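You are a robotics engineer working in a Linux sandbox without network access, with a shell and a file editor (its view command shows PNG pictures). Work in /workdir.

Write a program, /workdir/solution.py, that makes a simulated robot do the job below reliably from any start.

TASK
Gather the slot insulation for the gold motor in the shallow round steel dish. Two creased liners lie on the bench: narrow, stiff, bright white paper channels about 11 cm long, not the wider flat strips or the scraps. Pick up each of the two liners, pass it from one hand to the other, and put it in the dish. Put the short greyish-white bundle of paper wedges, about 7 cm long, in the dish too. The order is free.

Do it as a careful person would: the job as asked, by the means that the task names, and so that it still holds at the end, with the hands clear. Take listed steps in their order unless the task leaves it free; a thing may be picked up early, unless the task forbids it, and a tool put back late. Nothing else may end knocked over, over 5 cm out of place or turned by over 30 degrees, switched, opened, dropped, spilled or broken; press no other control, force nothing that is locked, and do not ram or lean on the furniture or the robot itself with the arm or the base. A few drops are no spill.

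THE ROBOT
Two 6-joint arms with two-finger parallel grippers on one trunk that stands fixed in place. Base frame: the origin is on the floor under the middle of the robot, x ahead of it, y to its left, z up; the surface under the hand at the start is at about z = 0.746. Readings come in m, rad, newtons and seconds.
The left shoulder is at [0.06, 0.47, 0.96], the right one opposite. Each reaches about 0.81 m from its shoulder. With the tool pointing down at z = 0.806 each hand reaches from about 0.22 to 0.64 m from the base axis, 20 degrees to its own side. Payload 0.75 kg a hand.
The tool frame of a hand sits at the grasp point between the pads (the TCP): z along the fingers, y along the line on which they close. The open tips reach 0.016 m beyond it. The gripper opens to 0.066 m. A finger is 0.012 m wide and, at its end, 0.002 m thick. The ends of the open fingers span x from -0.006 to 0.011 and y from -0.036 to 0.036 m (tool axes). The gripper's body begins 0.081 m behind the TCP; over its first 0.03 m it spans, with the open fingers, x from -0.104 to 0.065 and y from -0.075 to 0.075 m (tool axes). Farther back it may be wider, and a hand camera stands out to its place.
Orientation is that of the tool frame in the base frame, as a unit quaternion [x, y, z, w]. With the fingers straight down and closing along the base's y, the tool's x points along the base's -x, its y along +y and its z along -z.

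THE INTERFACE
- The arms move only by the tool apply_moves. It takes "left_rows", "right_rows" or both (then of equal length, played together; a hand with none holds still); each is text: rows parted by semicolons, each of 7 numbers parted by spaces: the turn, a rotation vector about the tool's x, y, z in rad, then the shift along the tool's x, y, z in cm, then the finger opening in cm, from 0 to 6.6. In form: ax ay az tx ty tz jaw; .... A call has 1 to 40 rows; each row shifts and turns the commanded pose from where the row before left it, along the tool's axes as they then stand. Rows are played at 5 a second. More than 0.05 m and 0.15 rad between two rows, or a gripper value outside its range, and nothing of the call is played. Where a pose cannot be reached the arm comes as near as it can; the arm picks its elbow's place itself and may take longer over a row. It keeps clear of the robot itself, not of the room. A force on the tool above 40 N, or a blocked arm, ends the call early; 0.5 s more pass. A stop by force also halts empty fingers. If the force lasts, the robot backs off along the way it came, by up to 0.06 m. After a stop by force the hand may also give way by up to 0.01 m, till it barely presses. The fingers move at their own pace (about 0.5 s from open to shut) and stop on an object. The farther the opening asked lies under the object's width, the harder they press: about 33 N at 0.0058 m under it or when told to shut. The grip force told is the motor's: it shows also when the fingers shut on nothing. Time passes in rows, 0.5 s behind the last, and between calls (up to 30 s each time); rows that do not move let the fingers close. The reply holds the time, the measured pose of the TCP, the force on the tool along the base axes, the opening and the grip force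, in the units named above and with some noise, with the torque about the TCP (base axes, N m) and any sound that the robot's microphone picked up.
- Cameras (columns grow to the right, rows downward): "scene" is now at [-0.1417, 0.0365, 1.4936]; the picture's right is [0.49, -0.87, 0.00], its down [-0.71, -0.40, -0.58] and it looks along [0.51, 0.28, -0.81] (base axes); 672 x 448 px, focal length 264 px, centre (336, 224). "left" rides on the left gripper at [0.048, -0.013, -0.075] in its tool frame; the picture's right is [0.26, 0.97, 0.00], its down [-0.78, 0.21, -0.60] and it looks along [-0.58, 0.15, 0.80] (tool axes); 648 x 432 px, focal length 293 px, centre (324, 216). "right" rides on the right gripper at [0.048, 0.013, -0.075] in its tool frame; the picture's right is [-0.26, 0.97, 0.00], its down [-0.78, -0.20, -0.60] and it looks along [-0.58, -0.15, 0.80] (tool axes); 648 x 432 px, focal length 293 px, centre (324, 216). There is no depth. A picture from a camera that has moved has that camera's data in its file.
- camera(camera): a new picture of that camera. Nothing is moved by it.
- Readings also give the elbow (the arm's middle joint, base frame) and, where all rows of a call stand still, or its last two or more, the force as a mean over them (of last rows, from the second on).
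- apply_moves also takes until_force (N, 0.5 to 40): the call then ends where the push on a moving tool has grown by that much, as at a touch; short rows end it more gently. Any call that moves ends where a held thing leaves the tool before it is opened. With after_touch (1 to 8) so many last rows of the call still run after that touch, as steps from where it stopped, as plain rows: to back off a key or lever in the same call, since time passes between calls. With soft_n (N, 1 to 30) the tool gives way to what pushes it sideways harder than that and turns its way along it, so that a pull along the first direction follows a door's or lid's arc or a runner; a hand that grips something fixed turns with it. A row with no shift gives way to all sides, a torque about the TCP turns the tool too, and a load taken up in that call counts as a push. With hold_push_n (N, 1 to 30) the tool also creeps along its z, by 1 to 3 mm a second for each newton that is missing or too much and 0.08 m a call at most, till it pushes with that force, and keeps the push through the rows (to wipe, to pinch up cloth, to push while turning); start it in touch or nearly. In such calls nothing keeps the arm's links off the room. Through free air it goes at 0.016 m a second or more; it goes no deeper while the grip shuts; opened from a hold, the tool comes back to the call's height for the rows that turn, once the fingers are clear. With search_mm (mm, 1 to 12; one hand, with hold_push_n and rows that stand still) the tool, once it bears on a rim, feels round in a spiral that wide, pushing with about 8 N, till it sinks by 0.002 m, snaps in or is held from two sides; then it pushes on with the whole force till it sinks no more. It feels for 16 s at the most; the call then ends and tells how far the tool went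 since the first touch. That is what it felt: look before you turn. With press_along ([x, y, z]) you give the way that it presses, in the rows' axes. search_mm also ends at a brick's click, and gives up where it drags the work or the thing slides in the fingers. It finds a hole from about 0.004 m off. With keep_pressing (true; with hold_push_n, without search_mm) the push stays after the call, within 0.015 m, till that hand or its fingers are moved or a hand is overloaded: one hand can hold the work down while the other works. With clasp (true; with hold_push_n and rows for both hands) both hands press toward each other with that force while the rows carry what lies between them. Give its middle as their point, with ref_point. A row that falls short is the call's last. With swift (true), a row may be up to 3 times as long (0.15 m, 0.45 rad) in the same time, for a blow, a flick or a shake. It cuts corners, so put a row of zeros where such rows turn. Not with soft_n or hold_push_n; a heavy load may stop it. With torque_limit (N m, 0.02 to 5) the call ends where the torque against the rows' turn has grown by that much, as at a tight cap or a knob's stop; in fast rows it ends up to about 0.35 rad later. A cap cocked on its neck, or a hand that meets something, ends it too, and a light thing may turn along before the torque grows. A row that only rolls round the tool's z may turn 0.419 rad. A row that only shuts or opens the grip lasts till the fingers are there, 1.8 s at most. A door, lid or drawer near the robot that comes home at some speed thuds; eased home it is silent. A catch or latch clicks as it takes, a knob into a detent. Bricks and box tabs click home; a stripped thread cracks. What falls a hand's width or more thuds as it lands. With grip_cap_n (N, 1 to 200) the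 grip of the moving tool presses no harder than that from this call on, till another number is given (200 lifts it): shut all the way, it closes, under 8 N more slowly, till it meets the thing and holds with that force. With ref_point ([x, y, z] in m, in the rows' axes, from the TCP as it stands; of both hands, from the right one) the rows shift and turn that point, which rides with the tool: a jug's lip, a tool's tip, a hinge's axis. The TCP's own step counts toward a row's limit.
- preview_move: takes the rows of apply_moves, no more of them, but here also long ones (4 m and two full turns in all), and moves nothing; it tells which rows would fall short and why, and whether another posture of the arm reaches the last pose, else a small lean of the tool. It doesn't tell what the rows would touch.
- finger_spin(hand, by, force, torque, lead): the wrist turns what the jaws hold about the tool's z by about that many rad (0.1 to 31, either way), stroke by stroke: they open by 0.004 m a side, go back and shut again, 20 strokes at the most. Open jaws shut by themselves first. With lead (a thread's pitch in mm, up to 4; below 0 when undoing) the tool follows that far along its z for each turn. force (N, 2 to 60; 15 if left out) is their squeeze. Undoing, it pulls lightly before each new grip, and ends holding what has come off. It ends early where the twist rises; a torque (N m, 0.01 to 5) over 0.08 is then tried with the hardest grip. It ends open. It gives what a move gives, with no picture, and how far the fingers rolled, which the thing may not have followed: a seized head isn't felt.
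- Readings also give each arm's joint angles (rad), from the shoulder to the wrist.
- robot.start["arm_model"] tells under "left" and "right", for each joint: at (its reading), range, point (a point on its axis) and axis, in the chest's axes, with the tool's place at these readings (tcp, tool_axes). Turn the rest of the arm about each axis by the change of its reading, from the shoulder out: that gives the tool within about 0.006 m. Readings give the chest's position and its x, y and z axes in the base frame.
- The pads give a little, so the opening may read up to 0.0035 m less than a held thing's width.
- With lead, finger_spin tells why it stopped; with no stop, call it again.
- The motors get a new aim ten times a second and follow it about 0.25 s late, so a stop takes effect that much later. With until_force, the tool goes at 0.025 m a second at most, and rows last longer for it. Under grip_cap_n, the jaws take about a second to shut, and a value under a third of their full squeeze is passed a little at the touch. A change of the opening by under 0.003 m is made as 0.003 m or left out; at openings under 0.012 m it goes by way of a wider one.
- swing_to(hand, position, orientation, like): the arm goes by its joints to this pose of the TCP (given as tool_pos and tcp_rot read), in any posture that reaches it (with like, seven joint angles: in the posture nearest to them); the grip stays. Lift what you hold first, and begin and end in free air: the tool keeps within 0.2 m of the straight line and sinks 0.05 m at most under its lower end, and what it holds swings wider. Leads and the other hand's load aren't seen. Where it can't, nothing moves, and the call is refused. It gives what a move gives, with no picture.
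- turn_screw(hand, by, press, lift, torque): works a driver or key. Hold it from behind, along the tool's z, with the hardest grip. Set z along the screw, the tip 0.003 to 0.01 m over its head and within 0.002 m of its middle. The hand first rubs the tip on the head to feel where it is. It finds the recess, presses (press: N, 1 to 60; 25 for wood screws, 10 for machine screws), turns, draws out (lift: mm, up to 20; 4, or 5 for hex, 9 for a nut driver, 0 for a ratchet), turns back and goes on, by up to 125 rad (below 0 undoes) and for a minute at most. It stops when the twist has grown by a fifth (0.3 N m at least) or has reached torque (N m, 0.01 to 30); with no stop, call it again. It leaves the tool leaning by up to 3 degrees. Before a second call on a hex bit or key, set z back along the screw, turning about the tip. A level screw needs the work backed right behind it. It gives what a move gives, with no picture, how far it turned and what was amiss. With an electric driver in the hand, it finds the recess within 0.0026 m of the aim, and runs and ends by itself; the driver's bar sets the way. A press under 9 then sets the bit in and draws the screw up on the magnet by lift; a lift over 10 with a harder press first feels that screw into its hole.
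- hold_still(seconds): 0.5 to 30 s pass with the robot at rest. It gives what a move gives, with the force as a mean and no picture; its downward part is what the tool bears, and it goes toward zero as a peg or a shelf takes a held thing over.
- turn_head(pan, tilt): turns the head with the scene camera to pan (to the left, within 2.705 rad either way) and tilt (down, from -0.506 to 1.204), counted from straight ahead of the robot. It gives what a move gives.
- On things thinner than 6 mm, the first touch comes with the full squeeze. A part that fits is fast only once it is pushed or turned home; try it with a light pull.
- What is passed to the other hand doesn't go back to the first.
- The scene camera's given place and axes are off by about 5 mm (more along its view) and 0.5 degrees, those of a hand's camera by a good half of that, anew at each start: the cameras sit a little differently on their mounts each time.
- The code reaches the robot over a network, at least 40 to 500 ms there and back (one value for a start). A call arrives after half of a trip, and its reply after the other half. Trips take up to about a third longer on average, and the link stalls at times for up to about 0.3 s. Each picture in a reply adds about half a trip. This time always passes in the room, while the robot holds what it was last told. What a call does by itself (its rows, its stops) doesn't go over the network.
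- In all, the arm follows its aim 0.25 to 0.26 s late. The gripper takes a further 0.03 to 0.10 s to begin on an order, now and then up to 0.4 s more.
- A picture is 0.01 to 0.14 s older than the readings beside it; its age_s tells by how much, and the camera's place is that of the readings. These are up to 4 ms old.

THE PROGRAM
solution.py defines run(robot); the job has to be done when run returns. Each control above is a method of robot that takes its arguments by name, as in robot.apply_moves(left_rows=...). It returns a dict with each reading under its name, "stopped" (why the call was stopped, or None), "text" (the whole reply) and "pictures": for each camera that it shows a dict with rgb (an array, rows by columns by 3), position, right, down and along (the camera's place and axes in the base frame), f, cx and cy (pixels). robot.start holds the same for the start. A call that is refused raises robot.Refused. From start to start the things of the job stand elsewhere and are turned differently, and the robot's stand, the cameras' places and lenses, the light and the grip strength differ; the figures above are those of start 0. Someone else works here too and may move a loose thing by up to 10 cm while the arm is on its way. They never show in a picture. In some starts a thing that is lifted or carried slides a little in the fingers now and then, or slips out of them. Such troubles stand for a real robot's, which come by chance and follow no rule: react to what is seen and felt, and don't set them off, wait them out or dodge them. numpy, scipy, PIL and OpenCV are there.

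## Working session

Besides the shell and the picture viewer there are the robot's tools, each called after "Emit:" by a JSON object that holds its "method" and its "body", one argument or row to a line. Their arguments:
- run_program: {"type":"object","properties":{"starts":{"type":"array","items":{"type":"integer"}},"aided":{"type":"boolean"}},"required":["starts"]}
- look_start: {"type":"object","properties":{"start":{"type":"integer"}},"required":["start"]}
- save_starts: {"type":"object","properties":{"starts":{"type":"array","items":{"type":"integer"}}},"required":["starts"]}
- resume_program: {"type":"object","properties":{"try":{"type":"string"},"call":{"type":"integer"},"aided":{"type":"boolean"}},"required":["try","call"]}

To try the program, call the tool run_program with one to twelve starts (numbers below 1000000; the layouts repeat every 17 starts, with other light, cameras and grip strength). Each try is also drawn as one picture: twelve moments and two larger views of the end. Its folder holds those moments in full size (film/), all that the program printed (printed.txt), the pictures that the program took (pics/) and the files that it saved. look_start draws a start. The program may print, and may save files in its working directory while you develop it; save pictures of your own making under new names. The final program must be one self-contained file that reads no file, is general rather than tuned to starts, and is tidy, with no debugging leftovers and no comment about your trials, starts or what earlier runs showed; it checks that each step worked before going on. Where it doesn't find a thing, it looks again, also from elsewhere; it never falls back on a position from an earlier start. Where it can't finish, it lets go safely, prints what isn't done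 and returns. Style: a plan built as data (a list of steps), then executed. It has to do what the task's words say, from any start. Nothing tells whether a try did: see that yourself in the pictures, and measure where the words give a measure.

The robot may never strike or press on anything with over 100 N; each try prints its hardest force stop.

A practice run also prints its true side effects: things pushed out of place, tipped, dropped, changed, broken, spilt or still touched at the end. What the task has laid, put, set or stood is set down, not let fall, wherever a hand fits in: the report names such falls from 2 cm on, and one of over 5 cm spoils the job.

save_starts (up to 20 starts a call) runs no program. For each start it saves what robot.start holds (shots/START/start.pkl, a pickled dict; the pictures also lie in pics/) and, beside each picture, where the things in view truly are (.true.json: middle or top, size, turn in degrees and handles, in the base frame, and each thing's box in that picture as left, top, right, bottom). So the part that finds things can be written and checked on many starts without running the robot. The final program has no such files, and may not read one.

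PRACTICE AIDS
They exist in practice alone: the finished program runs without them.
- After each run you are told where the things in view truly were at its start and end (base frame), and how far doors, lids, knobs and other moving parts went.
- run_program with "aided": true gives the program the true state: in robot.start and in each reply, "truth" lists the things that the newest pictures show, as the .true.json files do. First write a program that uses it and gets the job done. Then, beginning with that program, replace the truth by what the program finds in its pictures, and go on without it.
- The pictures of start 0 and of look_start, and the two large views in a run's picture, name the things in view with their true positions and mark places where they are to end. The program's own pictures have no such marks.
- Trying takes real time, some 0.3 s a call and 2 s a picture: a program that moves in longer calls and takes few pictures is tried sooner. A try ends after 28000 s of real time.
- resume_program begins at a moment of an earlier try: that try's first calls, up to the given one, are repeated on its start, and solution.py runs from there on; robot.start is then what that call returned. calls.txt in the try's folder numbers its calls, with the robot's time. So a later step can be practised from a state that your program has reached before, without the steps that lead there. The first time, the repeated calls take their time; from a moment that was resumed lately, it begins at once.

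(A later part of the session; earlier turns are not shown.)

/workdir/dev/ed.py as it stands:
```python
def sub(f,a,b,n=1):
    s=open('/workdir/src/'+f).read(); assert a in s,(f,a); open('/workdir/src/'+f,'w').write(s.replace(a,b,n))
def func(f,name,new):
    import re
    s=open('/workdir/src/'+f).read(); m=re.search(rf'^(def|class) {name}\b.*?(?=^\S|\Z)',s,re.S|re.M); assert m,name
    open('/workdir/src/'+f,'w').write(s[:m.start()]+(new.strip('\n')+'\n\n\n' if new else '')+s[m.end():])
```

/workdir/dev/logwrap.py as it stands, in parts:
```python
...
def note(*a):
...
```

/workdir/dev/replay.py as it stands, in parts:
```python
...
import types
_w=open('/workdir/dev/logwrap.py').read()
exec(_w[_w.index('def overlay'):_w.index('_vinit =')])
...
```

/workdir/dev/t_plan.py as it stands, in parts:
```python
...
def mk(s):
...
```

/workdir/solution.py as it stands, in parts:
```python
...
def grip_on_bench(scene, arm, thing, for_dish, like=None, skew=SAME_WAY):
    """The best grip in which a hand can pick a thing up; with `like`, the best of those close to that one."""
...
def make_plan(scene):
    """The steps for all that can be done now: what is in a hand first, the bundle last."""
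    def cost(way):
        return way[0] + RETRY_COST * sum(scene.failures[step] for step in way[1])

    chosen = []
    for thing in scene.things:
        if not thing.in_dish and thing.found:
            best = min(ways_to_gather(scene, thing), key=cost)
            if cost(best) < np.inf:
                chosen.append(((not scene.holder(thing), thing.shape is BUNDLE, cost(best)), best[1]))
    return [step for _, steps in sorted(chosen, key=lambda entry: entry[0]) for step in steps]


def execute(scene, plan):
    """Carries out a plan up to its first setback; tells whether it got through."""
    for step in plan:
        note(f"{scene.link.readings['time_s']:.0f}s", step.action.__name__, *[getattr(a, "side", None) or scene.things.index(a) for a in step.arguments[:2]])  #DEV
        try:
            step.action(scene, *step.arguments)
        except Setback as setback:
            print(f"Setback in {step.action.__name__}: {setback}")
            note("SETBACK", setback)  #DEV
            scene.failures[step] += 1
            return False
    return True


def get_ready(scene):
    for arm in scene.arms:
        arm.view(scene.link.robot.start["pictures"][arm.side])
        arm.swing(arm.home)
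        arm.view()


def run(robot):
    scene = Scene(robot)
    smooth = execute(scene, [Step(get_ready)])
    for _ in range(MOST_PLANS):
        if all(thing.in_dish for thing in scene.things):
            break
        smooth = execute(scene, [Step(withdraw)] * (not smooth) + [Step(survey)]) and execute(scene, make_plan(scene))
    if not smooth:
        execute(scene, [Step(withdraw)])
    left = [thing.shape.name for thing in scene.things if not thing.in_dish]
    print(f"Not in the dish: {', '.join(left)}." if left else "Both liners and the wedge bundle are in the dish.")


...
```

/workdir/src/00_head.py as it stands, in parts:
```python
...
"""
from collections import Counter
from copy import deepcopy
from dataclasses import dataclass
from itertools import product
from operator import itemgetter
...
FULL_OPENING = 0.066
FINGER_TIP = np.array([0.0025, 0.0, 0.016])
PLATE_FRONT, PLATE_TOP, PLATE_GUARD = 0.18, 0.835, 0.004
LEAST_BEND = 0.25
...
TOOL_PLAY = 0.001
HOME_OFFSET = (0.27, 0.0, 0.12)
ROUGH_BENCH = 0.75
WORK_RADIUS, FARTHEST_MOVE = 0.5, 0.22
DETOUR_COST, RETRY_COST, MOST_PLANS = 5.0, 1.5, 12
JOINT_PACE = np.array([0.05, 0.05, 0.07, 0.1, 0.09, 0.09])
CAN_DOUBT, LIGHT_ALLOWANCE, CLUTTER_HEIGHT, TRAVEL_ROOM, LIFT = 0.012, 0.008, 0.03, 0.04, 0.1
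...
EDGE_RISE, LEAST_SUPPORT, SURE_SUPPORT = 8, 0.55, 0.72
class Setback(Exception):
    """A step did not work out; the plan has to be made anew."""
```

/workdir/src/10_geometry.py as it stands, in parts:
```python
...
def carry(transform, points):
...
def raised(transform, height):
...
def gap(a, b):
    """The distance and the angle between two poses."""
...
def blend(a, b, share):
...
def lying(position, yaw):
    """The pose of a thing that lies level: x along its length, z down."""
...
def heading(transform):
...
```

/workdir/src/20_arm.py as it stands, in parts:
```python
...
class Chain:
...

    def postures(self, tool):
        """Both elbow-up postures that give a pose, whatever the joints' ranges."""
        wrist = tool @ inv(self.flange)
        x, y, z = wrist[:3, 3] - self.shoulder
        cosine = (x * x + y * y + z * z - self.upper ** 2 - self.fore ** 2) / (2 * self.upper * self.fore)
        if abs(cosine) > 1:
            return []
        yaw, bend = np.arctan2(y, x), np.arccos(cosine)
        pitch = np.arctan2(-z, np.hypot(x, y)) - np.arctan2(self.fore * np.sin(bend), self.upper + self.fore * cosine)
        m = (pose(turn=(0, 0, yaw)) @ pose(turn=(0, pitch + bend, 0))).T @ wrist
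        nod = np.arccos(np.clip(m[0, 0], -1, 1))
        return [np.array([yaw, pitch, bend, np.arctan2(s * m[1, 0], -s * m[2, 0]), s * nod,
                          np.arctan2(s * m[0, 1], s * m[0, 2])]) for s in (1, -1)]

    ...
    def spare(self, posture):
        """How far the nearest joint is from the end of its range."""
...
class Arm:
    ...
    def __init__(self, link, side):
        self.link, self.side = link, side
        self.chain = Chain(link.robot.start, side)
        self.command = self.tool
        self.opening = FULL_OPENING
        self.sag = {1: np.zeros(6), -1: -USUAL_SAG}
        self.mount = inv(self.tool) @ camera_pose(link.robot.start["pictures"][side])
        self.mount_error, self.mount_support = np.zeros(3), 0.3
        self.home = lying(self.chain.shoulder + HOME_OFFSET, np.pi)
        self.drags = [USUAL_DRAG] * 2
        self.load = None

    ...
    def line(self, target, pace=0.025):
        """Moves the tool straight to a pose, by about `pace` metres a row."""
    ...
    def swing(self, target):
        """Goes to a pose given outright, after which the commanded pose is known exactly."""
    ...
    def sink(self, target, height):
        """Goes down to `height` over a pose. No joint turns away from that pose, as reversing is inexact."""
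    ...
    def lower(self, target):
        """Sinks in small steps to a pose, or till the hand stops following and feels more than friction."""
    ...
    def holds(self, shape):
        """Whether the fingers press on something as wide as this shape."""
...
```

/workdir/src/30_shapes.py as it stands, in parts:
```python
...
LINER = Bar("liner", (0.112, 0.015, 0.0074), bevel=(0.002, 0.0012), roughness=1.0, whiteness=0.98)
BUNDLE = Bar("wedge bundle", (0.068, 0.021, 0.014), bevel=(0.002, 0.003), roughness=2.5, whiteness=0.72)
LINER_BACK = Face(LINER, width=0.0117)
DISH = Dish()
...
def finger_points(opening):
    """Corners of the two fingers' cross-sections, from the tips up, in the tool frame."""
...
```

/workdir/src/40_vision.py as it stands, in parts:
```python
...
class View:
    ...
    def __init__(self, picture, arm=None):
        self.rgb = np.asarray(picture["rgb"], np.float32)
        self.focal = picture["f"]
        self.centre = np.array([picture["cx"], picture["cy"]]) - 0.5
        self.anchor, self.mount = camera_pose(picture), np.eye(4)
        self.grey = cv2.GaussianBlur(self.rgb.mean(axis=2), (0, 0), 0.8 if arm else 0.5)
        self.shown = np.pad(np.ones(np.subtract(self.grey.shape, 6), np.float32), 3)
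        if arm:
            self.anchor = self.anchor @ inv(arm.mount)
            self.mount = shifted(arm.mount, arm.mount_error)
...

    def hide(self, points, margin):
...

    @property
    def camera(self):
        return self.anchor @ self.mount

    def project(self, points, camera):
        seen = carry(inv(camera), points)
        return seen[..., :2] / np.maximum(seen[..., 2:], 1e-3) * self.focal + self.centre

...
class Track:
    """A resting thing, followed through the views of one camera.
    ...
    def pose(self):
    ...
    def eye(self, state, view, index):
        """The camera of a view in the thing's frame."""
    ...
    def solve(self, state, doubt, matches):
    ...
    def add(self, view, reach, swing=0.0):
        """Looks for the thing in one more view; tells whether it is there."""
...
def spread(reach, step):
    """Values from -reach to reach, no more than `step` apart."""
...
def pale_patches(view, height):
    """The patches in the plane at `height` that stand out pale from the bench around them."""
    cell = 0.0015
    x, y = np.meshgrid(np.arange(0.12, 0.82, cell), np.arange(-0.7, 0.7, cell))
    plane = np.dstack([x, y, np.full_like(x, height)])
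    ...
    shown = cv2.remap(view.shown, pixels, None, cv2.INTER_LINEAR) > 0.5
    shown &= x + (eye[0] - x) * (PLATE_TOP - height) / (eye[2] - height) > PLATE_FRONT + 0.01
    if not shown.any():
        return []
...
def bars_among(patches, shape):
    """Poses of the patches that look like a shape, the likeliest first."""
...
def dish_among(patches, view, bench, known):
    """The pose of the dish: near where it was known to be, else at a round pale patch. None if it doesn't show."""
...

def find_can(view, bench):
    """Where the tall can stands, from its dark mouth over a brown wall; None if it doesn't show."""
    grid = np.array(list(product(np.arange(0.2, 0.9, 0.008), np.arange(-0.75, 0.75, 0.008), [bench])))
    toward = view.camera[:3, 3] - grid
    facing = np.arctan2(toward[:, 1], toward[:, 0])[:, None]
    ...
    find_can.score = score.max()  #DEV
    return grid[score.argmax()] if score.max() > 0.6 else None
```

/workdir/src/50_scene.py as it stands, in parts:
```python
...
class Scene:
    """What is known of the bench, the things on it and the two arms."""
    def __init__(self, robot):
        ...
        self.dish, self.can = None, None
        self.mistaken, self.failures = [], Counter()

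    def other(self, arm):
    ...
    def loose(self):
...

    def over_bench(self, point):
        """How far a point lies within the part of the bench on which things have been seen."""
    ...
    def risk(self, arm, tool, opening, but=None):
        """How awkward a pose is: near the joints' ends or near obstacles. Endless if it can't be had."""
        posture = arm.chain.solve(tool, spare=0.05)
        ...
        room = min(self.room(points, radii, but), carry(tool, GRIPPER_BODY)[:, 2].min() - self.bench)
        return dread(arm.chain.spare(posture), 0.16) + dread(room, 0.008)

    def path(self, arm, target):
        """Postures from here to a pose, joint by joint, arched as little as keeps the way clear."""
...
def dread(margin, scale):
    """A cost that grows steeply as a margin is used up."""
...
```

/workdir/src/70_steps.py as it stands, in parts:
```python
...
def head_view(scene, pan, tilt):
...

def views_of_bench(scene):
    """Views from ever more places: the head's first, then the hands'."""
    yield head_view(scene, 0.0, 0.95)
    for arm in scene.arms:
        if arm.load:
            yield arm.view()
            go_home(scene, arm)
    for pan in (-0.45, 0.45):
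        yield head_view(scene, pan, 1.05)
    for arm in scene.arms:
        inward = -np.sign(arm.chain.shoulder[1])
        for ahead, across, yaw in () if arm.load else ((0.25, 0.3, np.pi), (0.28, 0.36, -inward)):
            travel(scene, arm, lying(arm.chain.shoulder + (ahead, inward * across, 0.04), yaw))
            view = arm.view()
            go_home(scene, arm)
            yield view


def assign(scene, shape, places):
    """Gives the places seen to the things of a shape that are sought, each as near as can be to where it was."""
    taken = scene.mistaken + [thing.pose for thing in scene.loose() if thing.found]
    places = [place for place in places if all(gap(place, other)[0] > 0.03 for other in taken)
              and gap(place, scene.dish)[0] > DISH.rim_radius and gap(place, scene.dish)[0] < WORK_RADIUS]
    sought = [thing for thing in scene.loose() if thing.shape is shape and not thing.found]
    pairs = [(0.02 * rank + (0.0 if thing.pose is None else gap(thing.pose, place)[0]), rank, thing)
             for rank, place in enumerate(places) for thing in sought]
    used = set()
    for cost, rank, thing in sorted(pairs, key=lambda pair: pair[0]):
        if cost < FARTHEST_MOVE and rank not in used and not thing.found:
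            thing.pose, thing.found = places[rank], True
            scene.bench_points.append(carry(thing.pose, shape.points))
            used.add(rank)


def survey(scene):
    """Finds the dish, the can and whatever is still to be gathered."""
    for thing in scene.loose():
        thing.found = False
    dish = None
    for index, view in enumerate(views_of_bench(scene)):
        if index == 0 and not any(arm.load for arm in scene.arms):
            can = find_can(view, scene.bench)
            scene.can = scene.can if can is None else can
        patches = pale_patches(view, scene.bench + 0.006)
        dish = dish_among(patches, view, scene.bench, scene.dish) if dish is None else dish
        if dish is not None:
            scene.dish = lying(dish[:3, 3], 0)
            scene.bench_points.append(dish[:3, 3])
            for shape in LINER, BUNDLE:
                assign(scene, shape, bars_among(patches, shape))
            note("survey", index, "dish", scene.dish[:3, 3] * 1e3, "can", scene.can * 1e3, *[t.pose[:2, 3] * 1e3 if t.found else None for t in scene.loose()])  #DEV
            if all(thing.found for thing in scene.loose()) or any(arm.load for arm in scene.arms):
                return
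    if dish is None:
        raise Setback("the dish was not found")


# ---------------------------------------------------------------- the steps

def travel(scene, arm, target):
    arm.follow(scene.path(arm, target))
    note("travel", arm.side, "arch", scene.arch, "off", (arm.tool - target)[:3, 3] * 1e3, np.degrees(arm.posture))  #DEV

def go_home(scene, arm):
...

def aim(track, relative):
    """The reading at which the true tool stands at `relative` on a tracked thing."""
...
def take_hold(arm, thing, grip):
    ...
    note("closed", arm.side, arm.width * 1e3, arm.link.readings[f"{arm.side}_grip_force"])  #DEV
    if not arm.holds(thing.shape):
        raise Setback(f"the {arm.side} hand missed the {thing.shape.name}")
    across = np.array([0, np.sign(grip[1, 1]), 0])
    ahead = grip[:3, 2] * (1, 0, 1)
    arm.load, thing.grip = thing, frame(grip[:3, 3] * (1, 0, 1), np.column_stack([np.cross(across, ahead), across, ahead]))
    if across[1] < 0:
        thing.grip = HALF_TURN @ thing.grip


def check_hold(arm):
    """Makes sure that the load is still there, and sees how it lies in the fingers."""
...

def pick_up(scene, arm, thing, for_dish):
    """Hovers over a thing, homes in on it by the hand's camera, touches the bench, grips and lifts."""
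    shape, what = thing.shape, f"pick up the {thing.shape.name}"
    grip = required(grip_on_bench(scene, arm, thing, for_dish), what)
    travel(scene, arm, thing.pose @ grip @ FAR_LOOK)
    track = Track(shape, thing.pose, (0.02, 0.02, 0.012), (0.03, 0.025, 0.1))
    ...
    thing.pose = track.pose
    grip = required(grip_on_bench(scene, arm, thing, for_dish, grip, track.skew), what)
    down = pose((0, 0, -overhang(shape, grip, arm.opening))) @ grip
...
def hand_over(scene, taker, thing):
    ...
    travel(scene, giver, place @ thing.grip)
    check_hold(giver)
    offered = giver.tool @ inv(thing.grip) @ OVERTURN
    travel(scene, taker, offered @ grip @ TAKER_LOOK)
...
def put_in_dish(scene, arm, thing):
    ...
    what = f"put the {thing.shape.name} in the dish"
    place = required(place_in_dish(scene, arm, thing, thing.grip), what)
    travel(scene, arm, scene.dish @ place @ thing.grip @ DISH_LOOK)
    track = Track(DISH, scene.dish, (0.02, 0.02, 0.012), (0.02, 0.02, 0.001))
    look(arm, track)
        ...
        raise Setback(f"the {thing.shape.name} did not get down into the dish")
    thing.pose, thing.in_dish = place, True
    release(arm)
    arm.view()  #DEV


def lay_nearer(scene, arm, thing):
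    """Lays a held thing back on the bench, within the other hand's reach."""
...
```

View /workdir/pics/v.png

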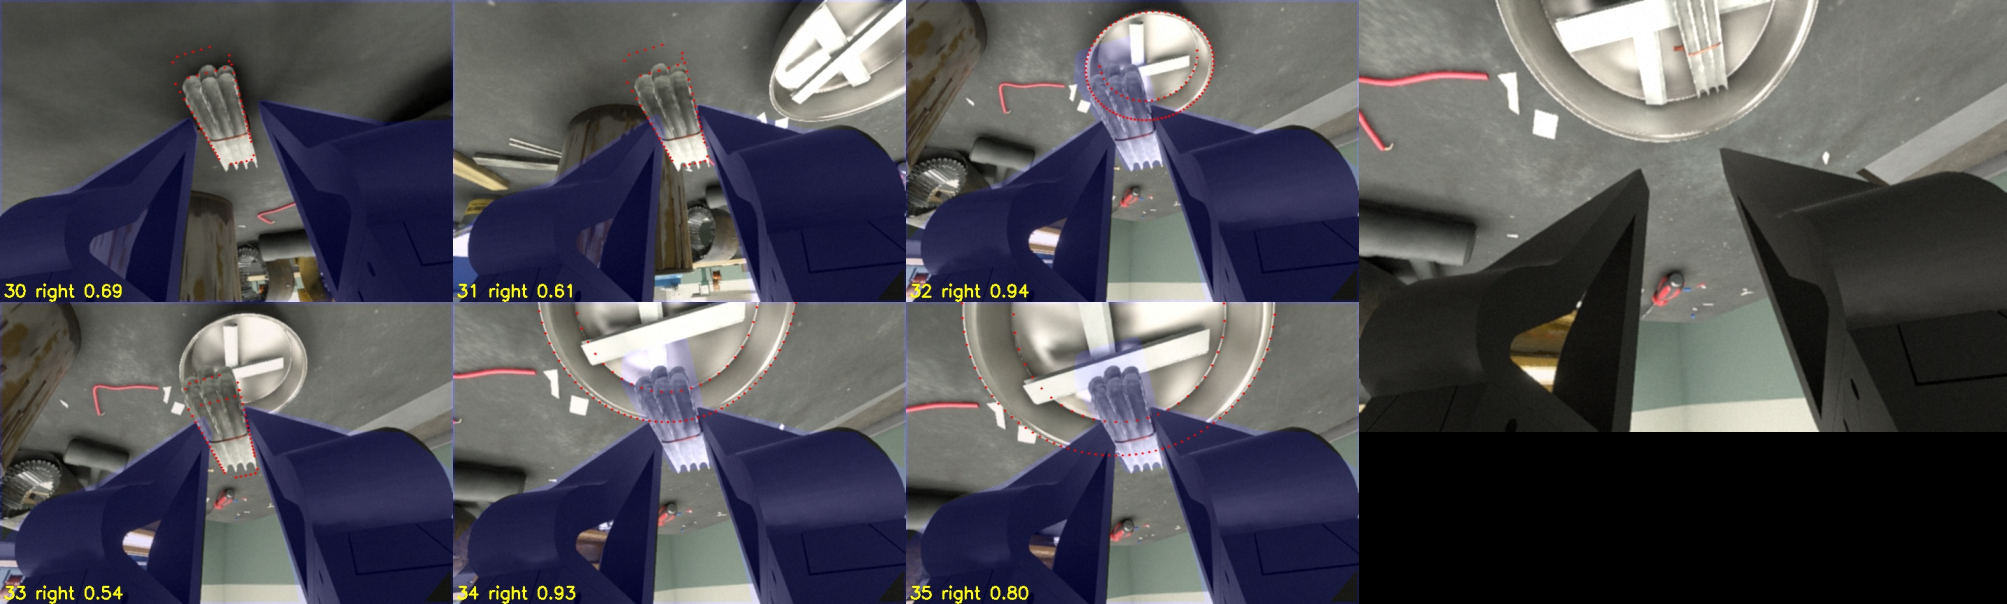

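```bash
cd /workdir; cat > src/60_choices.py <<'E'
# ---------------------------------------------------------------- choosing poses

SAME_WAY, HALF_TURN, OVERTURN = np.eye(4), pose(turn=(0, 0, np.pi)), pose(turn=(0, np.pi, 0))

# Where a hand stands off from its working pose, to look or to clear the other hand.
FAR_LOOK, NEAR_LOOK = pose((0.02, 0, -0.1)), pose((0.004, 0, -0.045))
TAKER_LOOK, DISH_LOOK = pose((0.032, 0, -0.07), (0, 0.26, 0)), pose((0.025, 0, -0.17))
BACK_OFF = pose((0, 0, -0.075))

# Where along a bar the fingers may pinch it, the best first, and how they may lean along and across it.
MIDDLE_SPOTS, END_SPOTS, TAKE_SPOTS = (0.0, 0.012), (0.039, 0.046), (0.002, 0.014, 0.026)
PICK_LEANS = np.radians((0, 8, -8, 16, -16, 23, -23, 30, -30, -36, -41))
PICK_CANTS = np.radians((0, 6, -6, 12, -12))
TAKE_LEANS = np.radians((-15, -20, -24, -28, -32, -36))
USUAL_LEAN, TAKE_DEPTH = np.radians(-20), 0.009

# How much wider than a thing the fingers open around it.
PICK_ROOM, TAKE_ROOM, RELEASE_ROOM = 0.014, 0.022, 0.008

LINER_SPACING, DISH_TILTS, LEDGE_INSET = 0.022, (0.0, 0.1, 0.2), 0.015


class Choice(NamedTuple):
    cost: float = np.inf
    option: object = None


def cheapest(options, further_cost):
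    """The best of some pairs of cost and option, working out further costs only where they may matter."""
    best = Choice()
    for cost, option in sorted(options, key=itemgetter(0)):
        if cost >= best.cost:
            break
        cost += further_cost(option)
        if cost < best.cost:
            best = Choice(cost, option)
    return best


def required(choice, what):
    if choice.option is None:
        raise Setback(f"there is no safe pose to {what}")
    return choice.option


def pinch(along, depth, lean):
    """The tool in a bar's frame, leant along it, with the tips `depth` past a point on its axis."""
    return pose((along, 0, 0), (0, lean, 0)) @ pose((0, 0, depth)) @ pose(-FINGER_TIP)


def low_pinch(shape, along, lean):
    """The pinch whose tips are level with a lying bar's underside."""
    return pinch(along, shape.half[2] / np.cos(lean) - 0.005 * abs(np.tan(lean)), lean)


def lean_cost(lean):
    return (lean / 0.55) ** 2


def overhang(shape, grip, opening):
    """How far the lowest corner of the fingers lies under a thing's underside."""
    return carry(grip, finger_points(opening))[..., 2].max() - shape.half[2]


def pinch_spots(shape, destination):
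    """A liner that is still to be passed is held by one end, all else near its middle."""
    if shape is BUNDLE or destination is place_in_dish:
        return MIDDLE_SPOTS
    return END_SPOTS[1:] if destination is place_on_ledge else END_SPOTS


def grip_to_pick(scene, arm, thing, destination, like=None, skew=SAME_WAY):
    """The best grip in which to pick a thing up for a destination; with `like`, the best close to that one."""
    width, options = 2 * thing.shape.half[1], []
    for (rank, along), lean in product(enumerate(pinch_spots(thing.shape, destination)), PICK_LEANS):
        for end, cant in product((SAME_WAY, HALF_TURN), PICK_CANTS):
            grip = end @ pose(turn=(cant, 0, 0)) @ low_pinch(thing.shape, along, lean)
            if like is None or gap(like, grip)[1] < 0.3:
                options.append((0.4 * rank + lean_cost(lean) + 10 * abs(cant), (grip, along, lean)))

    @cache
    def onward(along, lean):
        return destination(scene, arm, thing, low_pinch(thing.shape, along, lean)).cost if destination else 0.0

    def risk(option):
        tool = thing.pose @ option[0] @ inv(skew)
        stages = [(tool, width + PICK_ROOM), (raised(tool, LIFT), width)]
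        stages += [(tool @ FAR_LOOK, FULL_OPENING)] * (like is None)
        worst = max(scene.risk(arm, *stage, but=thing) for stage in stages)
        return worst + 0.1 * gap(arm.ahead, tool)[1] + onward(*option[1:]) if worst < np.inf else worst

    best = cheapest(options, risk)
    return best._replace(option=best.option and best.option[0])


def set_down_risk(scene, arm, thing, tool):
    opening = 2 * thing.shape.half[1] + RELEASE_ROOM
    if arm.chain.solve(tool) is None:
        return np.inf
    return max(scene.risk(arm, raised(tool, height), opening, but=thing) for height in (0, LIFT))


def place_in_dish(scene, arm, thing, grip=None):
    """The best place for a thing in the dish's frame: the liners side by side, else on top of what is there."""
    grip = thing.grip if grip is None else grip
    shape, inside = thing.shape, [other for other in scene.things if other.in_dish]
    top = min((other.pose[2, 3] - other.shape.half[2] for other in inside), default=0.0)
    turns = [pose((0, 0, top - shape.half[2]), (0, 0, yaw)) for yaw in np.radians(range(0, 360, 10))]
    if shape is BUNDLE:
        rests = [(30 * along, turn @ pose((along, 0, 0))) for turn in turns for along in (0, 0.012)]
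    elif not inside:
        rests = [(0.5 * (side == 0), turn @ pose((0, side * LINER_SPACING / 2, 0))) for turn in turns for side in (-1, 0, 1)]
    else:
        rests = [(1.5, turn) for turn in turns]
        if len(inside) == 1 and inside[0].shape is LINER and inside[0].pose[:2, 3].any():
            rests += [(0.0, HALF_TURN @ inside[0].pose @ end) for end in (SAME_WAY, HALF_TURN)]
    options = [(cost + 8 * tilt, rest @ pose((0, 0, -shape.half[0] * np.sin(tilt)), (0, -tilt, 0)))
               for cost, rest in rests for tilt in DISH_TILTS]

    def risk(place):
        tool = scene.dish @ place @ grip
        tool = raised(tool, max(carry(place @ grip, finger_points(0))[..., 2].max(), 0))
        return 0.05 * gap(arm.ahead, tool)[1] + set_down_risk(scene, arm, thing, tool)

    return cheapest([entry for entry in options if arm.chain.reaches(scene.dish @ entry[1] @ grip)], risk)


def grip_to_take(scene, arm, thing):
    """The grip in which a hand best takes a liner over, for putting it in the dish afterwards."""
    options = [(0.4 * rank + lean_cost(lean - USUAL_LEAN), pinch(along, TAKE_DEPTH, lean))
               for rank, along in enumerate(TAKE_SPOTS) for lean in TAKE_LEANS]
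    return cheapest(options, lambda grip: place_in_dish(scene, arm, thing, grip).cost)


def wrist_cost(arm, tool):
    """Small corrections need large turns of a wrist that is nearly straight."""
    posture = arm.chain.solve(tool)
    return np.inf if posture is None else dread(abs(posture[4]), 0.2) + 0.2 * posture[3] ** 2


def place_to_meet(scene, giver, thing, taking):
    """Where a liner is best handed over: level, over the bench, with the hands facing each other."""
    hands = [(giver, thing.grip, BACK_OFF), (scene.other(giver), OVERTURN @ taking, TAKER_LOOK)]
    across, options = pose(turn=(giver.outward * np.pi / 2, 0, 0)), []
    for x, y, height in product(np.arange(0.26, 0.45, 0.04), np.arange(-0.2, 0.21, 0.05), (0.14, 0.18, 0.22, 0.26)):
        cost = 3 * height + 15 * np.clip(0.03 - scene.over_bench((x, y)), 0, 0.2) + 10 * max(PLATE_FRONT + 0.14 - x, 0)
        cost += 10 * max(0.18 - norm(scene.dish[:2, 3] - (x, y)), 0)
        for yaw in np.radians(range(-45, 46, 15)):
            place = pose((x, y, scene.bench + height), (0, 0, yaw)) @ across
            options.append((cost + sum(wrist_cost(arm, place @ grip) for arm, grip, _ in hands), place))

    def risk(place):
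        return sum(max(scene.risk(arm, raised(place @ grip @ stage, -0.015), FULL_OPENING)
                       for stage in (SAME_WAY, apart)) for arm, grip, apart in hands)

    return cheapest(options, risk)


def place_on_bench(scene, arm, thing, picker):
    """A free place on the bench for a held thing, from where the hand `picker` can pick it up."""
    shape, options = thing.shape, []
    usual = low_pinch(shape, pinch_spots(shape, None)[0], USUAL_LEAN)
    seen = np.vstack(scene.bench_points)
    for x, y in product(*[np.arange(low, high, 0.025) for low, high in zip(seen.min(axis=0)[:2], seen.max(axis=0))]):
        within = scene.over_bench((x, y))
        for yaw in np.radians(range(0, 360, 15)) if within > -0.005 else ():
            place = lying((x, y, scene.bench + shape.half[2]), yaw)
            if arm.chain.reaches(place @ thing.grip):
                room = scene.room(carry(place, shape.points), but=thing)
                options.append((dread(room, 0.02) + 10 * max(0.03 - within, 0), place))

    def risk(place):
        again = min(set_down_risk(scene, picker, thing, place @ end @ usual) for end in (SAME_WAY, HALF_TURN))
        return again + set_down_risk(scene, arm, thing, place @ thing.grip) if again < np.inf else again

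    return cheapest(options, risk)


def place_on_ledge(scene, arm, thing, grip=None):
    """A place for a liner on the robot's own plate, with the held end jutting out over the front edge."""
    grip = thing.grip if grip is None else grip
    place = lying((PLATE_FRONT - LEDGE_INSET, 0, PLATE_TOP + LINER.half[2]), 0)
    return cheapest([(0.0, place)] * (thing.shape is LINER), lambda _: set_down_risk(scene, arm, thing, place @ grip))


def vantage(scene, arm, tool, stand_off):
    """The pose from which to look before going down to `tool`, or as near to it as the arm gets."""
    views = [(3 * share, blend(tool @ stand_off, raised(tool, LIFT), share)) for share in np.linspace(0, 1, 5)]
    return required(cheapest(views, lambda view: scene.risk(arm, view, arm.width)), "look from")


E
cat > src/80_plan.py <<'E'
# ---------------------------------------------------------------- the plan

class Step(NamedTuple):
    action: Callable
    arguments: tuple = ()


# For each action that moves a thing: what chooses its pose, and which of the thing's poses that is.
CHOOSERS = {pick_up: (grip_to_pick, "grip"), hand_over: (grip_to_take, "grip"), put_in_dish: (place_in_dish, "pose"),
            lay_on_bench: (place_on_bench, "pose"), lay_on_ledge: (place_on_ledge, "pose")}


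def ways_to_fetch(scene, arm, thing, destination):
    """Each way to get a thing into a hand: straight, or after the other hand has laid it within reach."""
    helper, pick = scene.other(arm), Step(pick_up, (arm, thing, destination))
    yield 0.0, [pick]
    if not thing.passed_to:
        yield DETOUR_COST, [Step(pick_up, (helper, thing, None)), Step(lay_on_bench, (helper, thing, arm)), pick]
        yield 3 * DETOUR_COST, [Step(pick_up, (helper, thing, place_on_ledge)), Step(lay_on_ledge, (helper, thing)), pick]


def ways_to_gather(scene, thing):
    """Each way to get a thing into the dish, with what its detours cost. A liner is never passed back."""
    for arm in [thing.passed_to] if thing.passed_to else scene.arms:
        put = Step(put_in_dish, (arm, thing))
        if thing.shape is BUNDLE or thing.passed_to:
            for cost, steps in ways_to_fetch(scene, arm, thing, place_in_dish):
                yield cost / 2, steps + [put]
        if thing.shape is LINER:
            for cost, steps in ways_to_fetch(scene, scene.other(arm), thing, None):
                yield cost + 2 * DETOUR_COST * bool(thing.passed_to), steps + [Step(hand_over, (arm, thing)), put]


def best_way(scene, thing):
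    """The cheapest way for a thing from where it is now, found by following it from choice to choice."""
    def foresee(steps):
        before, total = (thing.pose, thing.grip), 0.0
        for action, arguments in steps[:-1] or steps:
            chooser, outcome = CHOOSERS[action]
            cost, chosen = chooser(scene, *arguments)
            total += cost
            if chosen is None:
                break
            setattr(thing, outcome, chosen)
        thing.pose, thing.grip = before
        return total

    holder, ways = scene.holder(thing), ways_to_gather(scene, thing)
    if holder:
        ways = [(cost, steps[1:]) for cost, steps in ways if steps[0].arguments[0] is holder]
    return cheapest(ways, foresee)


def laying_down(scene):
    """The steps that empty the hands safely."""
    return [Step(lay_on_bench, (arm, arm.load, arm)) if place_on_bench(scene, arm, arm.load, arm).cost < np.inf
            else Step(lay_on_ledge, (arm, arm.load)) for arm in scene.arms if arm.load]


def make_plan(scene):
    """The steps for all that can be done now: what is in a hand first, the bundle last."""
    remaining, plan = copy(scene), []
    while pending := [thing for thing in remaining.things if thing.found and not thing.in_dish]:
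        ways = {thing: best_way(remaining, thing) for thing in pending}
        first = min(pending, key=lambda thing: (not scene.holder(thing), ways[thing].cost + 99 * (thing.shape is BUNDLE)))
        note("plan", scene.things.index(first), ways[first].cost)  #DEV
        plan += ways[first].option or (laying_down(scene) if scene.holder(first) else [])
        remaining.things = [thing for thing in remaining.things if thing is not first]
    return plan


def execute(scene, plan):
    """Carries out a plan up to its first setback; tells whether it got through."""
    for step in plan:
        note(f"{scene.link.readings['time_s']:.0f}s", step.action.__name__, *[getattr(a, "side", None) or scene.things.index(a) for a in step.arguments[:2]])  #DEV
        scene.goals = []
        try:
            step.action(scene, *step.arguments)
        except Setback as setback:
            print(f"Setback in {step.action.__name__}: {setback}")
            note("SETBACK", setback)  #DEV
            scene.shunned += scene.goals
            return False
    return True


def run(robot):
    scene = Scene(robot)
    smooth = execute(scene, [Step(get_ready)])
    for _ in range(MOST_PLANS):
        if all(thing.in_dish for thing in scene.things):
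            break
        smooth = execute(scene, [Step(withdraw)] * (not smooth) + [Step(survey)]) and execute(scene, make_plan(scene))
    if not smooth:
        execute(scene, [Step(withdraw)])
        execute(scene, laying_down(scene))
    left = [thing.shape.name for thing in scene.things if not thing.in_dish]
    print(f"Not in the dish: {', '.join(left)}." if left else "Both liners and the wedge bundle are in the dish.")
E
cat > /tmp/e.py <<'E'
import sys;sys.path.insert(0,'/workdir/dev')
from ed import *
sub('00_head.py','from collections import Counter\nfrom copy import deepcopy\nfrom dataclasses import dataclass\n','from copy import copy, deepcopy\nfrom dataclasses import dataclass\nfrom functools import cache\n')
sub('00_head.py','WORK_RADIUS, FARTHEST_MOVE = 0.5, 0.22','WORK_RADIUS, MOST_TRIES = 0.5, 4')
sub('00_head.py','= 5.0, 1.5, 12','= 7.0, 1.0, 12')
sub('20_arm.py','''    def postures(self, tool):''','''    def reaches(self, tool):
        """Whether the arm is long enough for a pose."""
        return norm(tool[:3, 3] - tool[:3, 2] * self.flange[0, 3] - self.shoulder) < self.upper + self.fore

    def postures(self, tool):''')
sub('20_arm.py','''        self.home = lying(self.chain.shoulder + HOME_OFFSET, np.pi)
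''','''        self.outward = np.sign(self.chain.shoulder[1])
        self.ahead, self.aside = (pose(self.chain.shoulder, (0, 0, self.outward * yaw)) @ lying(HOME_OFFSET, np.pi)
                                  for yaw in (0, ASIDE_YAW))
        self.home = self.ahead
''')
sub('00_head.py','HOME_OFFSET = (0.27, 0.0, 0.12)','HOME_OFFSET, ASIDE_YAW = (0.27, 0.0, 0.12), 0.8')
sub('50_scene.py','self.mistaken, self.failures = [], Counter()','self.tried, self.goals, self.shunned = [], [], []')
sub('50_scene.py','''        """How awkward a pose is: near the joints' ends or near obstacles. Endless if it can't be had."""''','''        """How awkward a pose is: near the joints' ends, near obstacles or like one that led to a setback."""''')
sub('50_scene.py','''        return dread(arm.chain.spare(posture), 0.16) + dread(room, 0.008)''','''        likeness = sum(np.exp(-norm(np.divide(gap(tool, goal), (0.3, 0.2)))) for who, goal in self.shunned if who is arm)
        return dread(arm.chain.spare(posture), 0.16) + dread(room, 0.008) + RETRY_COST * likeness''')
sub('40_vision.py','np.arange(0.12, 0.82, cell), np.arange(-0.7, 0.7, cell)','np.arange(0.12, 0.9, cell), np.arange(-1.1, 1.1, cell)')
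sub('40_vision.py','''    shown &= x + (eye[0] - x) * (PLATE_TOP - height) / (eye[2] - height) > PLATE_FRONT + 0.01
''','''    at_plate = plane + (eye - plane) * (PLATE_TOP - height) / (eye[2] - height)
    shown &= (at_plate[..., 0] > PLATE_FRONT + 0.01) | (np.abs(at_plate[..., 1]) > PLATE_SIDE)
''')
sub('00_head.py','PLATE_FRONT, PLATE_TOP, PLATE_GUARD = 0.18, 0.835, 0.004','PLATE_FRONT, PLATE_SIDE, PLATE_TOP, PLATE_GUARD = 0.18, 0.62, 0.835, 0.004')
sub('40_vision.py','def find_can(view, bench):','def find_can(view, bench, dish):')
sub('40_vision.py','''    grid = np.array(list(product(np.arange(0.2, 0.9, 0.008), np.arange(-0.75, 0.75, 0.008), [bench])))
''','''    grid = np.array(list(product(*[middle + spread(WORK_RADIUS + 0.1, 0.008) for middle in dish[:2, 3]], [bench])))
    grid = grid[grid[:, 0] > PLATE_FRONT - 0.1]
''')
sub('40_vision.py','score.max() > 0.6 else None','score.max() > 1.0 else None')
func('70_steps.py','views_of_bench','''
def views_of_bench(scene):
    """Views from ever more places: the head's, also to each side past that arm, then the hands'."""
    yield head_view(scene, 0.0, 0.95)
    yield from (arm.view() for arm in scene.arms if arm.load)
    side = scene.link.robot.start["head pan, tilt"][0] if scene.dish is None else scene.middle[1]
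    arms = sorted(scene.arms, key=lambda arm: -arm.outward * side)
    for arm in arms:
        arm.home = arm.aside
        go_home(scene, arm)
        yield head_view(scene, 0.75 * arm.outward, 0.8)
    for arm, turn in product(arms, (np.pi, 1.5, -1.5)):
        if not arm.load:
            x, y = scene.middle - arm.chain.shoulder[:2]
            travel(scene, arm, pose(arm.chain.shoulder, (0, 0, np.arctan2(y, x))) @ lying((0.4, 0, 0.04), turn))
            view = arm.view()
            go_home(scene, arm)
            yield view
''')
sub('50_scene.py','''    def over_bench(self''','''    @property
    def middle(self):
        """The middle of the things seen on the bench; straight ahead while there are none."""
        return np.vstack(self.bench_points or [(0.4, 0, 0)]).mean(axis=0)[:2]

    def over_bench(self''')
func('70_steps.py','assign','''
def assign(scene, shape, places):
    """Gives the places seen to the things of a shape that are sought, each as near as can be to where it was."""
    def count(place, others):
        return sum(gap(place, other)[0] < 0.02 for other in others)

    taken = [thing.pose for thing in scene.loose() if thing.found]
    places = [place for place in places if not count(place, taken) and count(place, scene.tried) < MOST_TRIES
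              and DISH.rim_radius < gap(place, scene.dish)[0] < WORK_RADIUS]
    sought = [thing for thing in scene.loose() if thing.shape is shape and not thing.found]
    pairs = [(0.02 * rank + (0.0 if thing.pose is None else gap(thing.pose, place)[0]), rank, thing)
             for rank, place in enumerate(places) for thing in sought]
    used = set()
    for _, rank, thing in sorted(pairs, key=itemgetter(0)):
        if rank not in used and not thing.found:
            thing.pose, thing.found = places[rank], True
            scene.bench_points.append(carry(thing.pose, shape.points))
            used.add(rank)
''')
func('70_steps.py','survey','''
def survey(scene):
    """Finds the dish, the can and whatever is still to be gathered. A liner on the robot's plate stays known."""
    loaded, dish = any(arm.load for arm in scene.arms), None
    for thing in scene.loose():
        thing.found = thing.found and thing.pose[2, 3] > PLATE_TOP - 0.03
    for index, view in enumerate(views_of_bench(scene)):
        patches = pale_patches(view, scene.bench + 0.006)
        dish = dish_among(patches, view, scene.bench, scene.dish) if dish is None else dish
        if dish is None:
            continue
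        scene.dish = lying(dish[:3, 3], 0)
        scene.bench_points.append(dish[:3, 3])
        can = None if loaded or view.arm else find_can(view, scene.bench, dish)
        scene.can = scene.can if can is None else can
        for shape in LINER, BUNDLE:
            assign(scene, shape, bars_among(patches, shape))
        note("survey", index, "dish", scene.dish[:3, 3] * 1e3, "can", scene.can is not None and scene.can * 1e3, *[t.pose[:2, 3] * 1e3 if t.found else None for t in scene.loose()])  #DEV
        if loaded or all(thing.found for thing in scene.loose()) and (scene.can is not None or index >= 2):
            return
    if dish is None:
        raise Setback("the dish was not found")
''')
sub('40_vision.py','''        self.rgb = np.asarray''','''        self.arm = arm
        self.rgb = np.asarray''')
sub('70_steps.py','''def travel(scene, arm, target):
''','''def travel(scene, arm, target):
    scene.goals.append((arm, target))
''')
sub('70_steps.py','''def aim(track''','''def get_ready(scene):
    """Takes both arms out of the head's view, and measures how their cameras sit."""
    for arm in scene.arms:
        arm.view(scene.link.robot.start["pictures"][arm.side])
        arm.swing(arm.home)
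        arm.view()


def aim(track''')
sub('70_steps.py','''    if not arm.holds(thing.shape):
        raise Setback(f"the {thing.shape.name} has left the {arm.side} hand")
    view = arm.view()
    view.anchor = np.eye(4)
    shape = LINER_BACK if thing.passed_to is arm else thing.shape
    track = Track(shape, inv(thing.grip), (0.008, 0.0003, 0.003), (0.04, 0.08, 0.02), skew_doubt=0.003)
    if track.add(view, 0.012) and track.support > SURE_SUPPORT:
        thing.grip = inv(track.pose)
''','''    if not arm.holds(thing.shape):
        raise Setback(f"the {thing.shape.name} has left the {arm.side} hand")
    if thing.shape is LINER:
        view = arm.view()
        view.anchor = np.eye(4)
        shape = LINER_BACK if thing.passed_to is arm else LINER
        track = Track(shape, inv(thing.grip), (0.008, 0.0003, 0.003), (0.04, 0.08, 0.02), skew_doubt=0.003)
        if track.add(view, 0.012) and track.support > SURE_SUPPORT:
            thing.grip = inv(track.pose)
''')
sub('70_steps.py','def pick_up(scene, arm, thing, for_dish):','def pick_up(scene, arm, thing, destination):')
sub('70_steps.py','''    grip = required(grip_on_bench(scene, arm, thing, for_dish), what)
''','''    grip = required(grip_to_pick(scene, arm, thing, destination), what)
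    scene.tried.append(thing.pose)
''')
sub('70_steps.py','grip_on_bench(scene, arm, thing, for_dish, grip, track.skew)','grip_to_pick(scene, arm, thing, destination, grip, track.skew)')
sub('70_steps.py','''    check_hold(giver)
''','')
func('70_steps.py','release','''
def release(scene, arm):
    """Opens just enough to let the load go, and takes the hand away."""
    arm.load = None
    arm.grip(arm.width + RELEASE_ROOM)
    arm.line(raised(arm.tool, LIFT), pace=0.012)
    arm.view()  #DEV
    go_home(scene, arm)
''')
sub('70_steps.py','''    place = required(place_in_dish(scene, arm, thing, thing.grip), what)
    travel(scene, arm, scene.dish @ place @ thing.grip @ DISH_LOOK)
''','''    place = required(place_in_dish(scene, arm, thing), what)
    travel(scene, arm, vantage(scene, arm, scene.dish @ place @ thing.grip, DISH_LOOK))
''')
sub('70_steps.py','''    thing.pose, thing.in_dish = place, True
    release(arm)
    arm.view()  #DEV
''','''    lowest = carry(place, thing.shape.points)[:, 2].max()
    thing.pose, thing.in_dish = pose((*place[:2, 3], lowest - thing.shape.half[2]), (0, 0, heading(place))), True
    release(scene, arm)
''')
func('70_steps.py','lay_nearer','''
def lay_on_bench(scene, arm, thing, picker):
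    """Lays a held thing back on the bench, within the reach of the hand that is to pick it up."""
    place = required(place_on_bench(scene, arm, thing, picker), f"lay the {thing.shape.name} down")
    note("lay", place[:3, 3] * 1e3, np.degrees(heading(place)))  #DEV
    travel(scene, arm, raised(place @ thing.grip, LIFT))
    arm.sink(place @ thing.grip, 0.03)
    arm.lower(raised(place @ thing.grip, -0.03))
    thing.pose = place
    release(scene, arm)


def lay_on_ledge(scene, arm, thing):
    """Lays a liner on the robot's plate, for when no part of the bench is within both hands' reach."""
    place = required(place_on_ledge(scene, arm, thing), f"lay the {thing.shape.name} down")
    travel(scene, arm, raised(place @ thing.grip, LIFT))
    arm.view()
    for height in 0.06, 0.03, 0.015:
        arm.sink(place @ thing.grip, height)
        arm.view()
    arm.lower(raised(place @ thing.grip, 0.003))
    arm.view()
    thing.pose = place
    release(scene, arm)
''')
E
python3 /tmp/e.py; cat > dev/t_plan2.py <<'E'
from t_plan import *
def setarm(a,T):
    R=a.link.readings;R[a.side+'_tool_pos']=T[:3,3];R[a.side+'_tcp_rot']=Rotation.from_matrix(T[:3,:3]).as_quat();p=a.chain.solve(T);R[a.side+'_joint angles']=[0]*5+[p[4],0];R[a.side+'_grip_width']=a.opening;return p
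def go(sc,a,T):
    try: n=len(sc.path(a,T));r='' if sc.arch<.3 else f'arch{sc.arch:.2f}'
    except Setback as e: r='PATHFAIL'
    setarm(a,T);return r
def home(sc,a): a.load=None;a.opening=.066;return go(sc,a,a.home)
def at(g): return round(abs(carry(g,FINGER_TIP)[0])*1e3)
REPS=[0,17,34,1,52,2,3,4,55,38,39,5,40,57,6,23,7,24,42,8,9,43,10,28,11,45,12,13,14,31,65,15,49,16]
for s in map(int,sys.argv[1:]) if sys.argv[1][0] not in 'ab' else REPS[sys.argv[1]=='b'::2]:
    sc=mk(s);t0=time.time();o=[];plan=make_plan(sc);t1=time.time()-t0
    for st in plan:
        a,th=st.arguments[:2];n=st.action.__name__
        c=CHOOSERS[st.action][0](sc,*st.arguments);g=c.option
        if g is None: o.append(n+' INFEASIBLE');break
        if n=='pick_up':
            o.append(f'| {a.side[0].upper()} {c.cost:.1f} {lean(g)}/{at(g)}'+go(sc,a,th.pose@g@FAR_LOOK));a.opening=.02;setarm(a,raised(th.pose@g,.1));a.load=th;th.grip=g if g[1,1]>0 else HALF_TURN@g
        if n=='hand_over':
            gv=sc.other(a);c=place_to_meet(sc,gv,th,g);P=c.option
            o.append(f'meet {c.cost:.1f} {lean(g)}/{at(g)}'+go(sc,gv,P@th.grip)+go(sc,a,P@OVERTURN@g@TAKER_LOOK));a.opening=.015;setarm(a,P@OVERTURN@g);gv.load=None;a.load=th;th.grip=g;setarm(gv,gv.tool@BACK_OFF);o[-1]+=home(sc,gv)
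        if n=='put_in_dish':
            o.append(f'put {c.cost:.1f} z{g[2,3]*1e3:.0f}'+go(sc,a,vantage(sc,a,sc.dish@g@th.grip,DISH_LOOK)));setarm(a,raised(sc.dish@g@th.grip,.1));th.in_dish=True
            th.pose=pose((*g[:2, 3], carry(g,th.shape.points)[:,2].max() - th.shape.half[2]), (0, 0, heading(g)));o[-1]+=home(sc,a)
        if n[:3]=='lay':
            o.append(f'{n[7:].upper()} {c.cost:.1f}'+go(sc,a,raised(g@th.grip,.1)));th.pose=g;o[-1]+=home(sc,a)
    print(s,f'{t1:.0f}s',*o,'' if all(t.in_dish for t in sc.things) else 'UNFINISHED',flush=True)
E
export OMP_NUM_THREADS=1; (python3 dev/t_plan2.py a > /tmp/pa.txt 2>&1 &) ; time python3 dev/t_plan2.py b; sleep 15; cat /tmp/pa.txt
```

```text
17 9s | L 0.7 0/46 LEDGE 0.5 | R 1.2 0/46 meet 4.1 -28/2 put 1.0 z-4 | L 0.8 0/46 LEDGE 0.5 | R 1.2 0/46 meet 4.1 -28/2 put 1.0 z-4 | L 2.9 -30/3 put 0.7 z-14 
1 10s | L 0.5 0/39 meet 1.1 -32/3 put 1.6 z-4 | L 2.0 0/39 meet 1.1 -32/3 put 1.7 z-4 | R 2.4 -30/3 put 1.3 z-14 
2 11s | R 0.2 0/39 meet 1.2 -28/2 put 1.4 z-4 | R 5.0 -41/46 meet 1.6 -32/3 put 1.4 z-4 | R 0.9 16/2 BENCH 0.8 | L 2.4 -30/3 put 1.0 z-14 
4 13s | R 1.0 -16/38 meet 1.6 -28/2 put 1.2 z-4 | L 3.3 0/39 meet 1.3 -28/2 put 2.6 z-11 | R 1.9 -30/3 put 0.8 z-22 
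38 5s | R 0.7 0/46 LEDGE 0.5 | L 1.2 0/46 meet 4.2 -28/2 put 1.0 z-4 | R 1.9 -30/3 put 0.7 z-14 UNFINISHED
5 9s | L 1.3 -8/39 meet 1.3 -36/3 put 2.6 z-4 | L 2.1 -30/38 meet 1.4 -36/3 put 2.6 z-4 | R 3.7 -36/3 put 2.1 z-14 
57 10s | L 0.4 -8/39 meet 1.2 -32/3 put 1.7 z-4 | R 0.4 0/39 meet 1.1 -36/3 put 3.9 z-11 | R 2.4 -30/3 put 1.3 z-22 
23 7s | R 0.7 0/46 LEDGE 0.5 | L 1.2 0/46 meet 4.2 -24/2 put 0.7 z-4 | R 0.8 0/46 LEDGE 0.5 | L 1.2 0/46 meet 4.2 -24/2 put 0.7 z-4 | R 1.5 -23/2 put 0.5 z-14 
24 16s | R 0.5 -8/39 meet 1.3 -24/2 put 0.9 z-4 | L 0.3 0/39 BENCH 0.5 | R 0.8 -8/39 meet 1.3 -24/2 put 1.0 z-4 | R 1.0 16/2 BENCH 0.8 | L 1.7 -23/2 put 0.7 z-14 
8 7s | L 0.1 0/39 meet 1.2 -36/3 put 1.9 z-4 | L 0.4 -8/39 meet 1.3 -36/3 put 1.9 z-4 | R 3.1 -30/9 put 1.5 z-14 
43 9s | L 0.2 -8/39 meet 1.5 -24/2 put 0.8 z-4 | R 0.4 8/39 meet 1.3 -32/3 put 3.0 z-11 | R 1.5 -23/2 put 0.6 z-22 
28 11s | L 0.4 0/39 meet 1.3 -24/2 put 0.8 z-4 | R 1.0 -16/38 meet 1.4 -36/3 put 3.4 z-11 | R 1.4 -23/2 put 0.6 z-22 
45 11s | L 0.2 0/39 meet 1.3 -36/21 put 6.5 z-15 | L 0.4 -8/39 meet 1.4 -36/21 put 6.9 z-17 | R 6.9 -41/9 put 3.9 z-22 
13 7s | R 0.6 -8/39 meet 1.9 -24/2 put 0.8 z-4 | L 0.2 0/39 meet 1.7 -32/3 put 3.2 z-11 | R 2.7 -30/3 put 1.5 z-22 
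31 8s | L 0.4 0/39 meet 1.1 -36/9 put 3.4 z-4 | L 0.9 0/39 meet 1.1 -36/9 put 4.3 z-11 | R 4.1 -36/3 put 2.5 z-22 
15 9s | L 0.1 0/39 meet 1.6 -32/3 put 1.6 z-4 | R 0.5 -8/39 meet 1.7 -32/3 put 2.8 z-11 | R 2.3 -30/3 put 1.1 z-22 
16 9s | L 0.2 0/39 meet 1.6 -32/3 put 1.7 z-4 | R 1.3 -8/39 meet 1.7 -24/2 put 2.2 z-11 | R 2.6 -30/3 put 1.2 z-22 
0 12s | R 2.6 0/39 meet 1.2 -20/1 put 0.6 z-4 | L 0.2 0/39 meet 1.1 -36/9 put 5.3 z-17 | R 4.7 -36/9 put 2.7 z-22 
34 8s | L 0.6 0/39 meet 1.2 -36/3 put 2.3 z-4 | L 3.8 -36/38 meet 1.7 -36/3 put 2.5 z-4 | R 3.4 -36/3 put 1.8 z-14 
52 8s | R 1.9 -23/38 meet 1.5 -36/3 put 2.7 z-4 | L 0.5 0/39 BENCH 1.0 | R 1.0 -16/38 meet 1.5 -36/3 put 2.8 z-4 | R 1.8 23/2 BENCH 1.3 | L 4.0 -36/3 put 2.2 z-14 
3 10s | R 1.3 -16/38 meet 1.4 -20/1 put 0.6 z-4 | L 0.1 0/39 meet 1.1 -36/21 put 8.1 z-22 | R 0.8 8/1 BENCH 0.9 | L 1.3 -16/2 put 0.5 z-22 
55 7s | L 0.3 0/39 meet 1.1 -36/3 put 1.9 z-4 | L 2.6 -16/38 meet 1.3 -36/3 put 2.0 z-4 | R 3.0 -30/3 put 1.8 z-14 
39 13s | R 1.3 -16/38 meet 1.4 -36/3 put 2.9 z-4 | L 0.3 -8/39 meet 1.3 -36/9 put 5.4 z-17 | L 5.7 -41/9 put 1.5 z-22 
40 14s | L 0.9 -8/39 meet 1.4 -36/3 put 2.2 z-4 | L 0.9 -8/39 meet 1.4 -36/3 put 2.3 z-4 | R 3.2 -30/9 put 1.8 z-14 
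6 8s | R 1.7 -16/38 meet 1.5 -24/2 put 0.9 z-4 | L 0.1 0/39 meet 1.1 -36/21 put 6.0 z-17 | R 1.0 16/2 BENCH 0.9 | L 1.5 -23/2 put 0.7 z-22 
7 5s | L 3.3 -8/39 meet 2.1 -15/0 put 0.3 z-4 | R 1.8 30/40 BENCH 1.0 | L 1.2 -16/38 meet 2.1 -15/0 put 0.3 z-4 | R 3.0 -8/1 put 0.2 z-14 
42 9s | L 0.8 0/39 meet 1.5 -24/2 put 0.9 z-4 | L 1.2 -16/38 meet 1.8 -24/2 put 0.9 z-4 | R 1.7 -23/2 put 0.7 z-14 
9 9s | L 0.1 0/39 meet 1.9 -24/2 put 1.0 z-4 | R 0.7 -8/39 meet 1.9 -24/2 put 2.1 z-11 | R 1.7 -23/2 put 0.7 z-22 
10 7s | L 0.2 0/39 meet 1.1 -36/3 put 2.1 z-4 | L 0.9 -16/38 meet 1.4 -36/3 put 2.3 z-4 | R 3.1 -30/3 put 2.0 z-14 
11 7s | L 0.3 -8/39 meet 1.2 -32/3 put 1.9 z-4 | L 1.1 -16/38 meet 1.3 -36/3 put 1.9 z-4 | R 2.9 -30/3 put 1.7 z-14 
12 11s | L 0.5 0/39 meet 1.3 -28/2 put 1.3 z-4 | L 1.5 -16/38 meet 1.5 -28/2 put 1.3 z-4 | R 2.2 -30/3 put 1.0 z-14 
14 13s | R 1.2 -8/39 meet 1.2 -32/3 put 1.5 z-4 | L 0.2 0/39 meet 1.1 -36/9 put 4.7 z-11 | R 4.5 -36/9 put 2.4 z-22 
65 5s | R 0.7 0/46 LEDGE 0.5 | L 1.2 0/46 meet 4.2 -28/2 put 0.8 z-4 | R 1.9 -30/3 put 0.7 z-14 UNFINISHED
49 3s | L 3.0 -30/3 put 0.6 z-7 UNFINISHED
real	3m38.640s
user	3m36.446s
sys	0m0.146s
```

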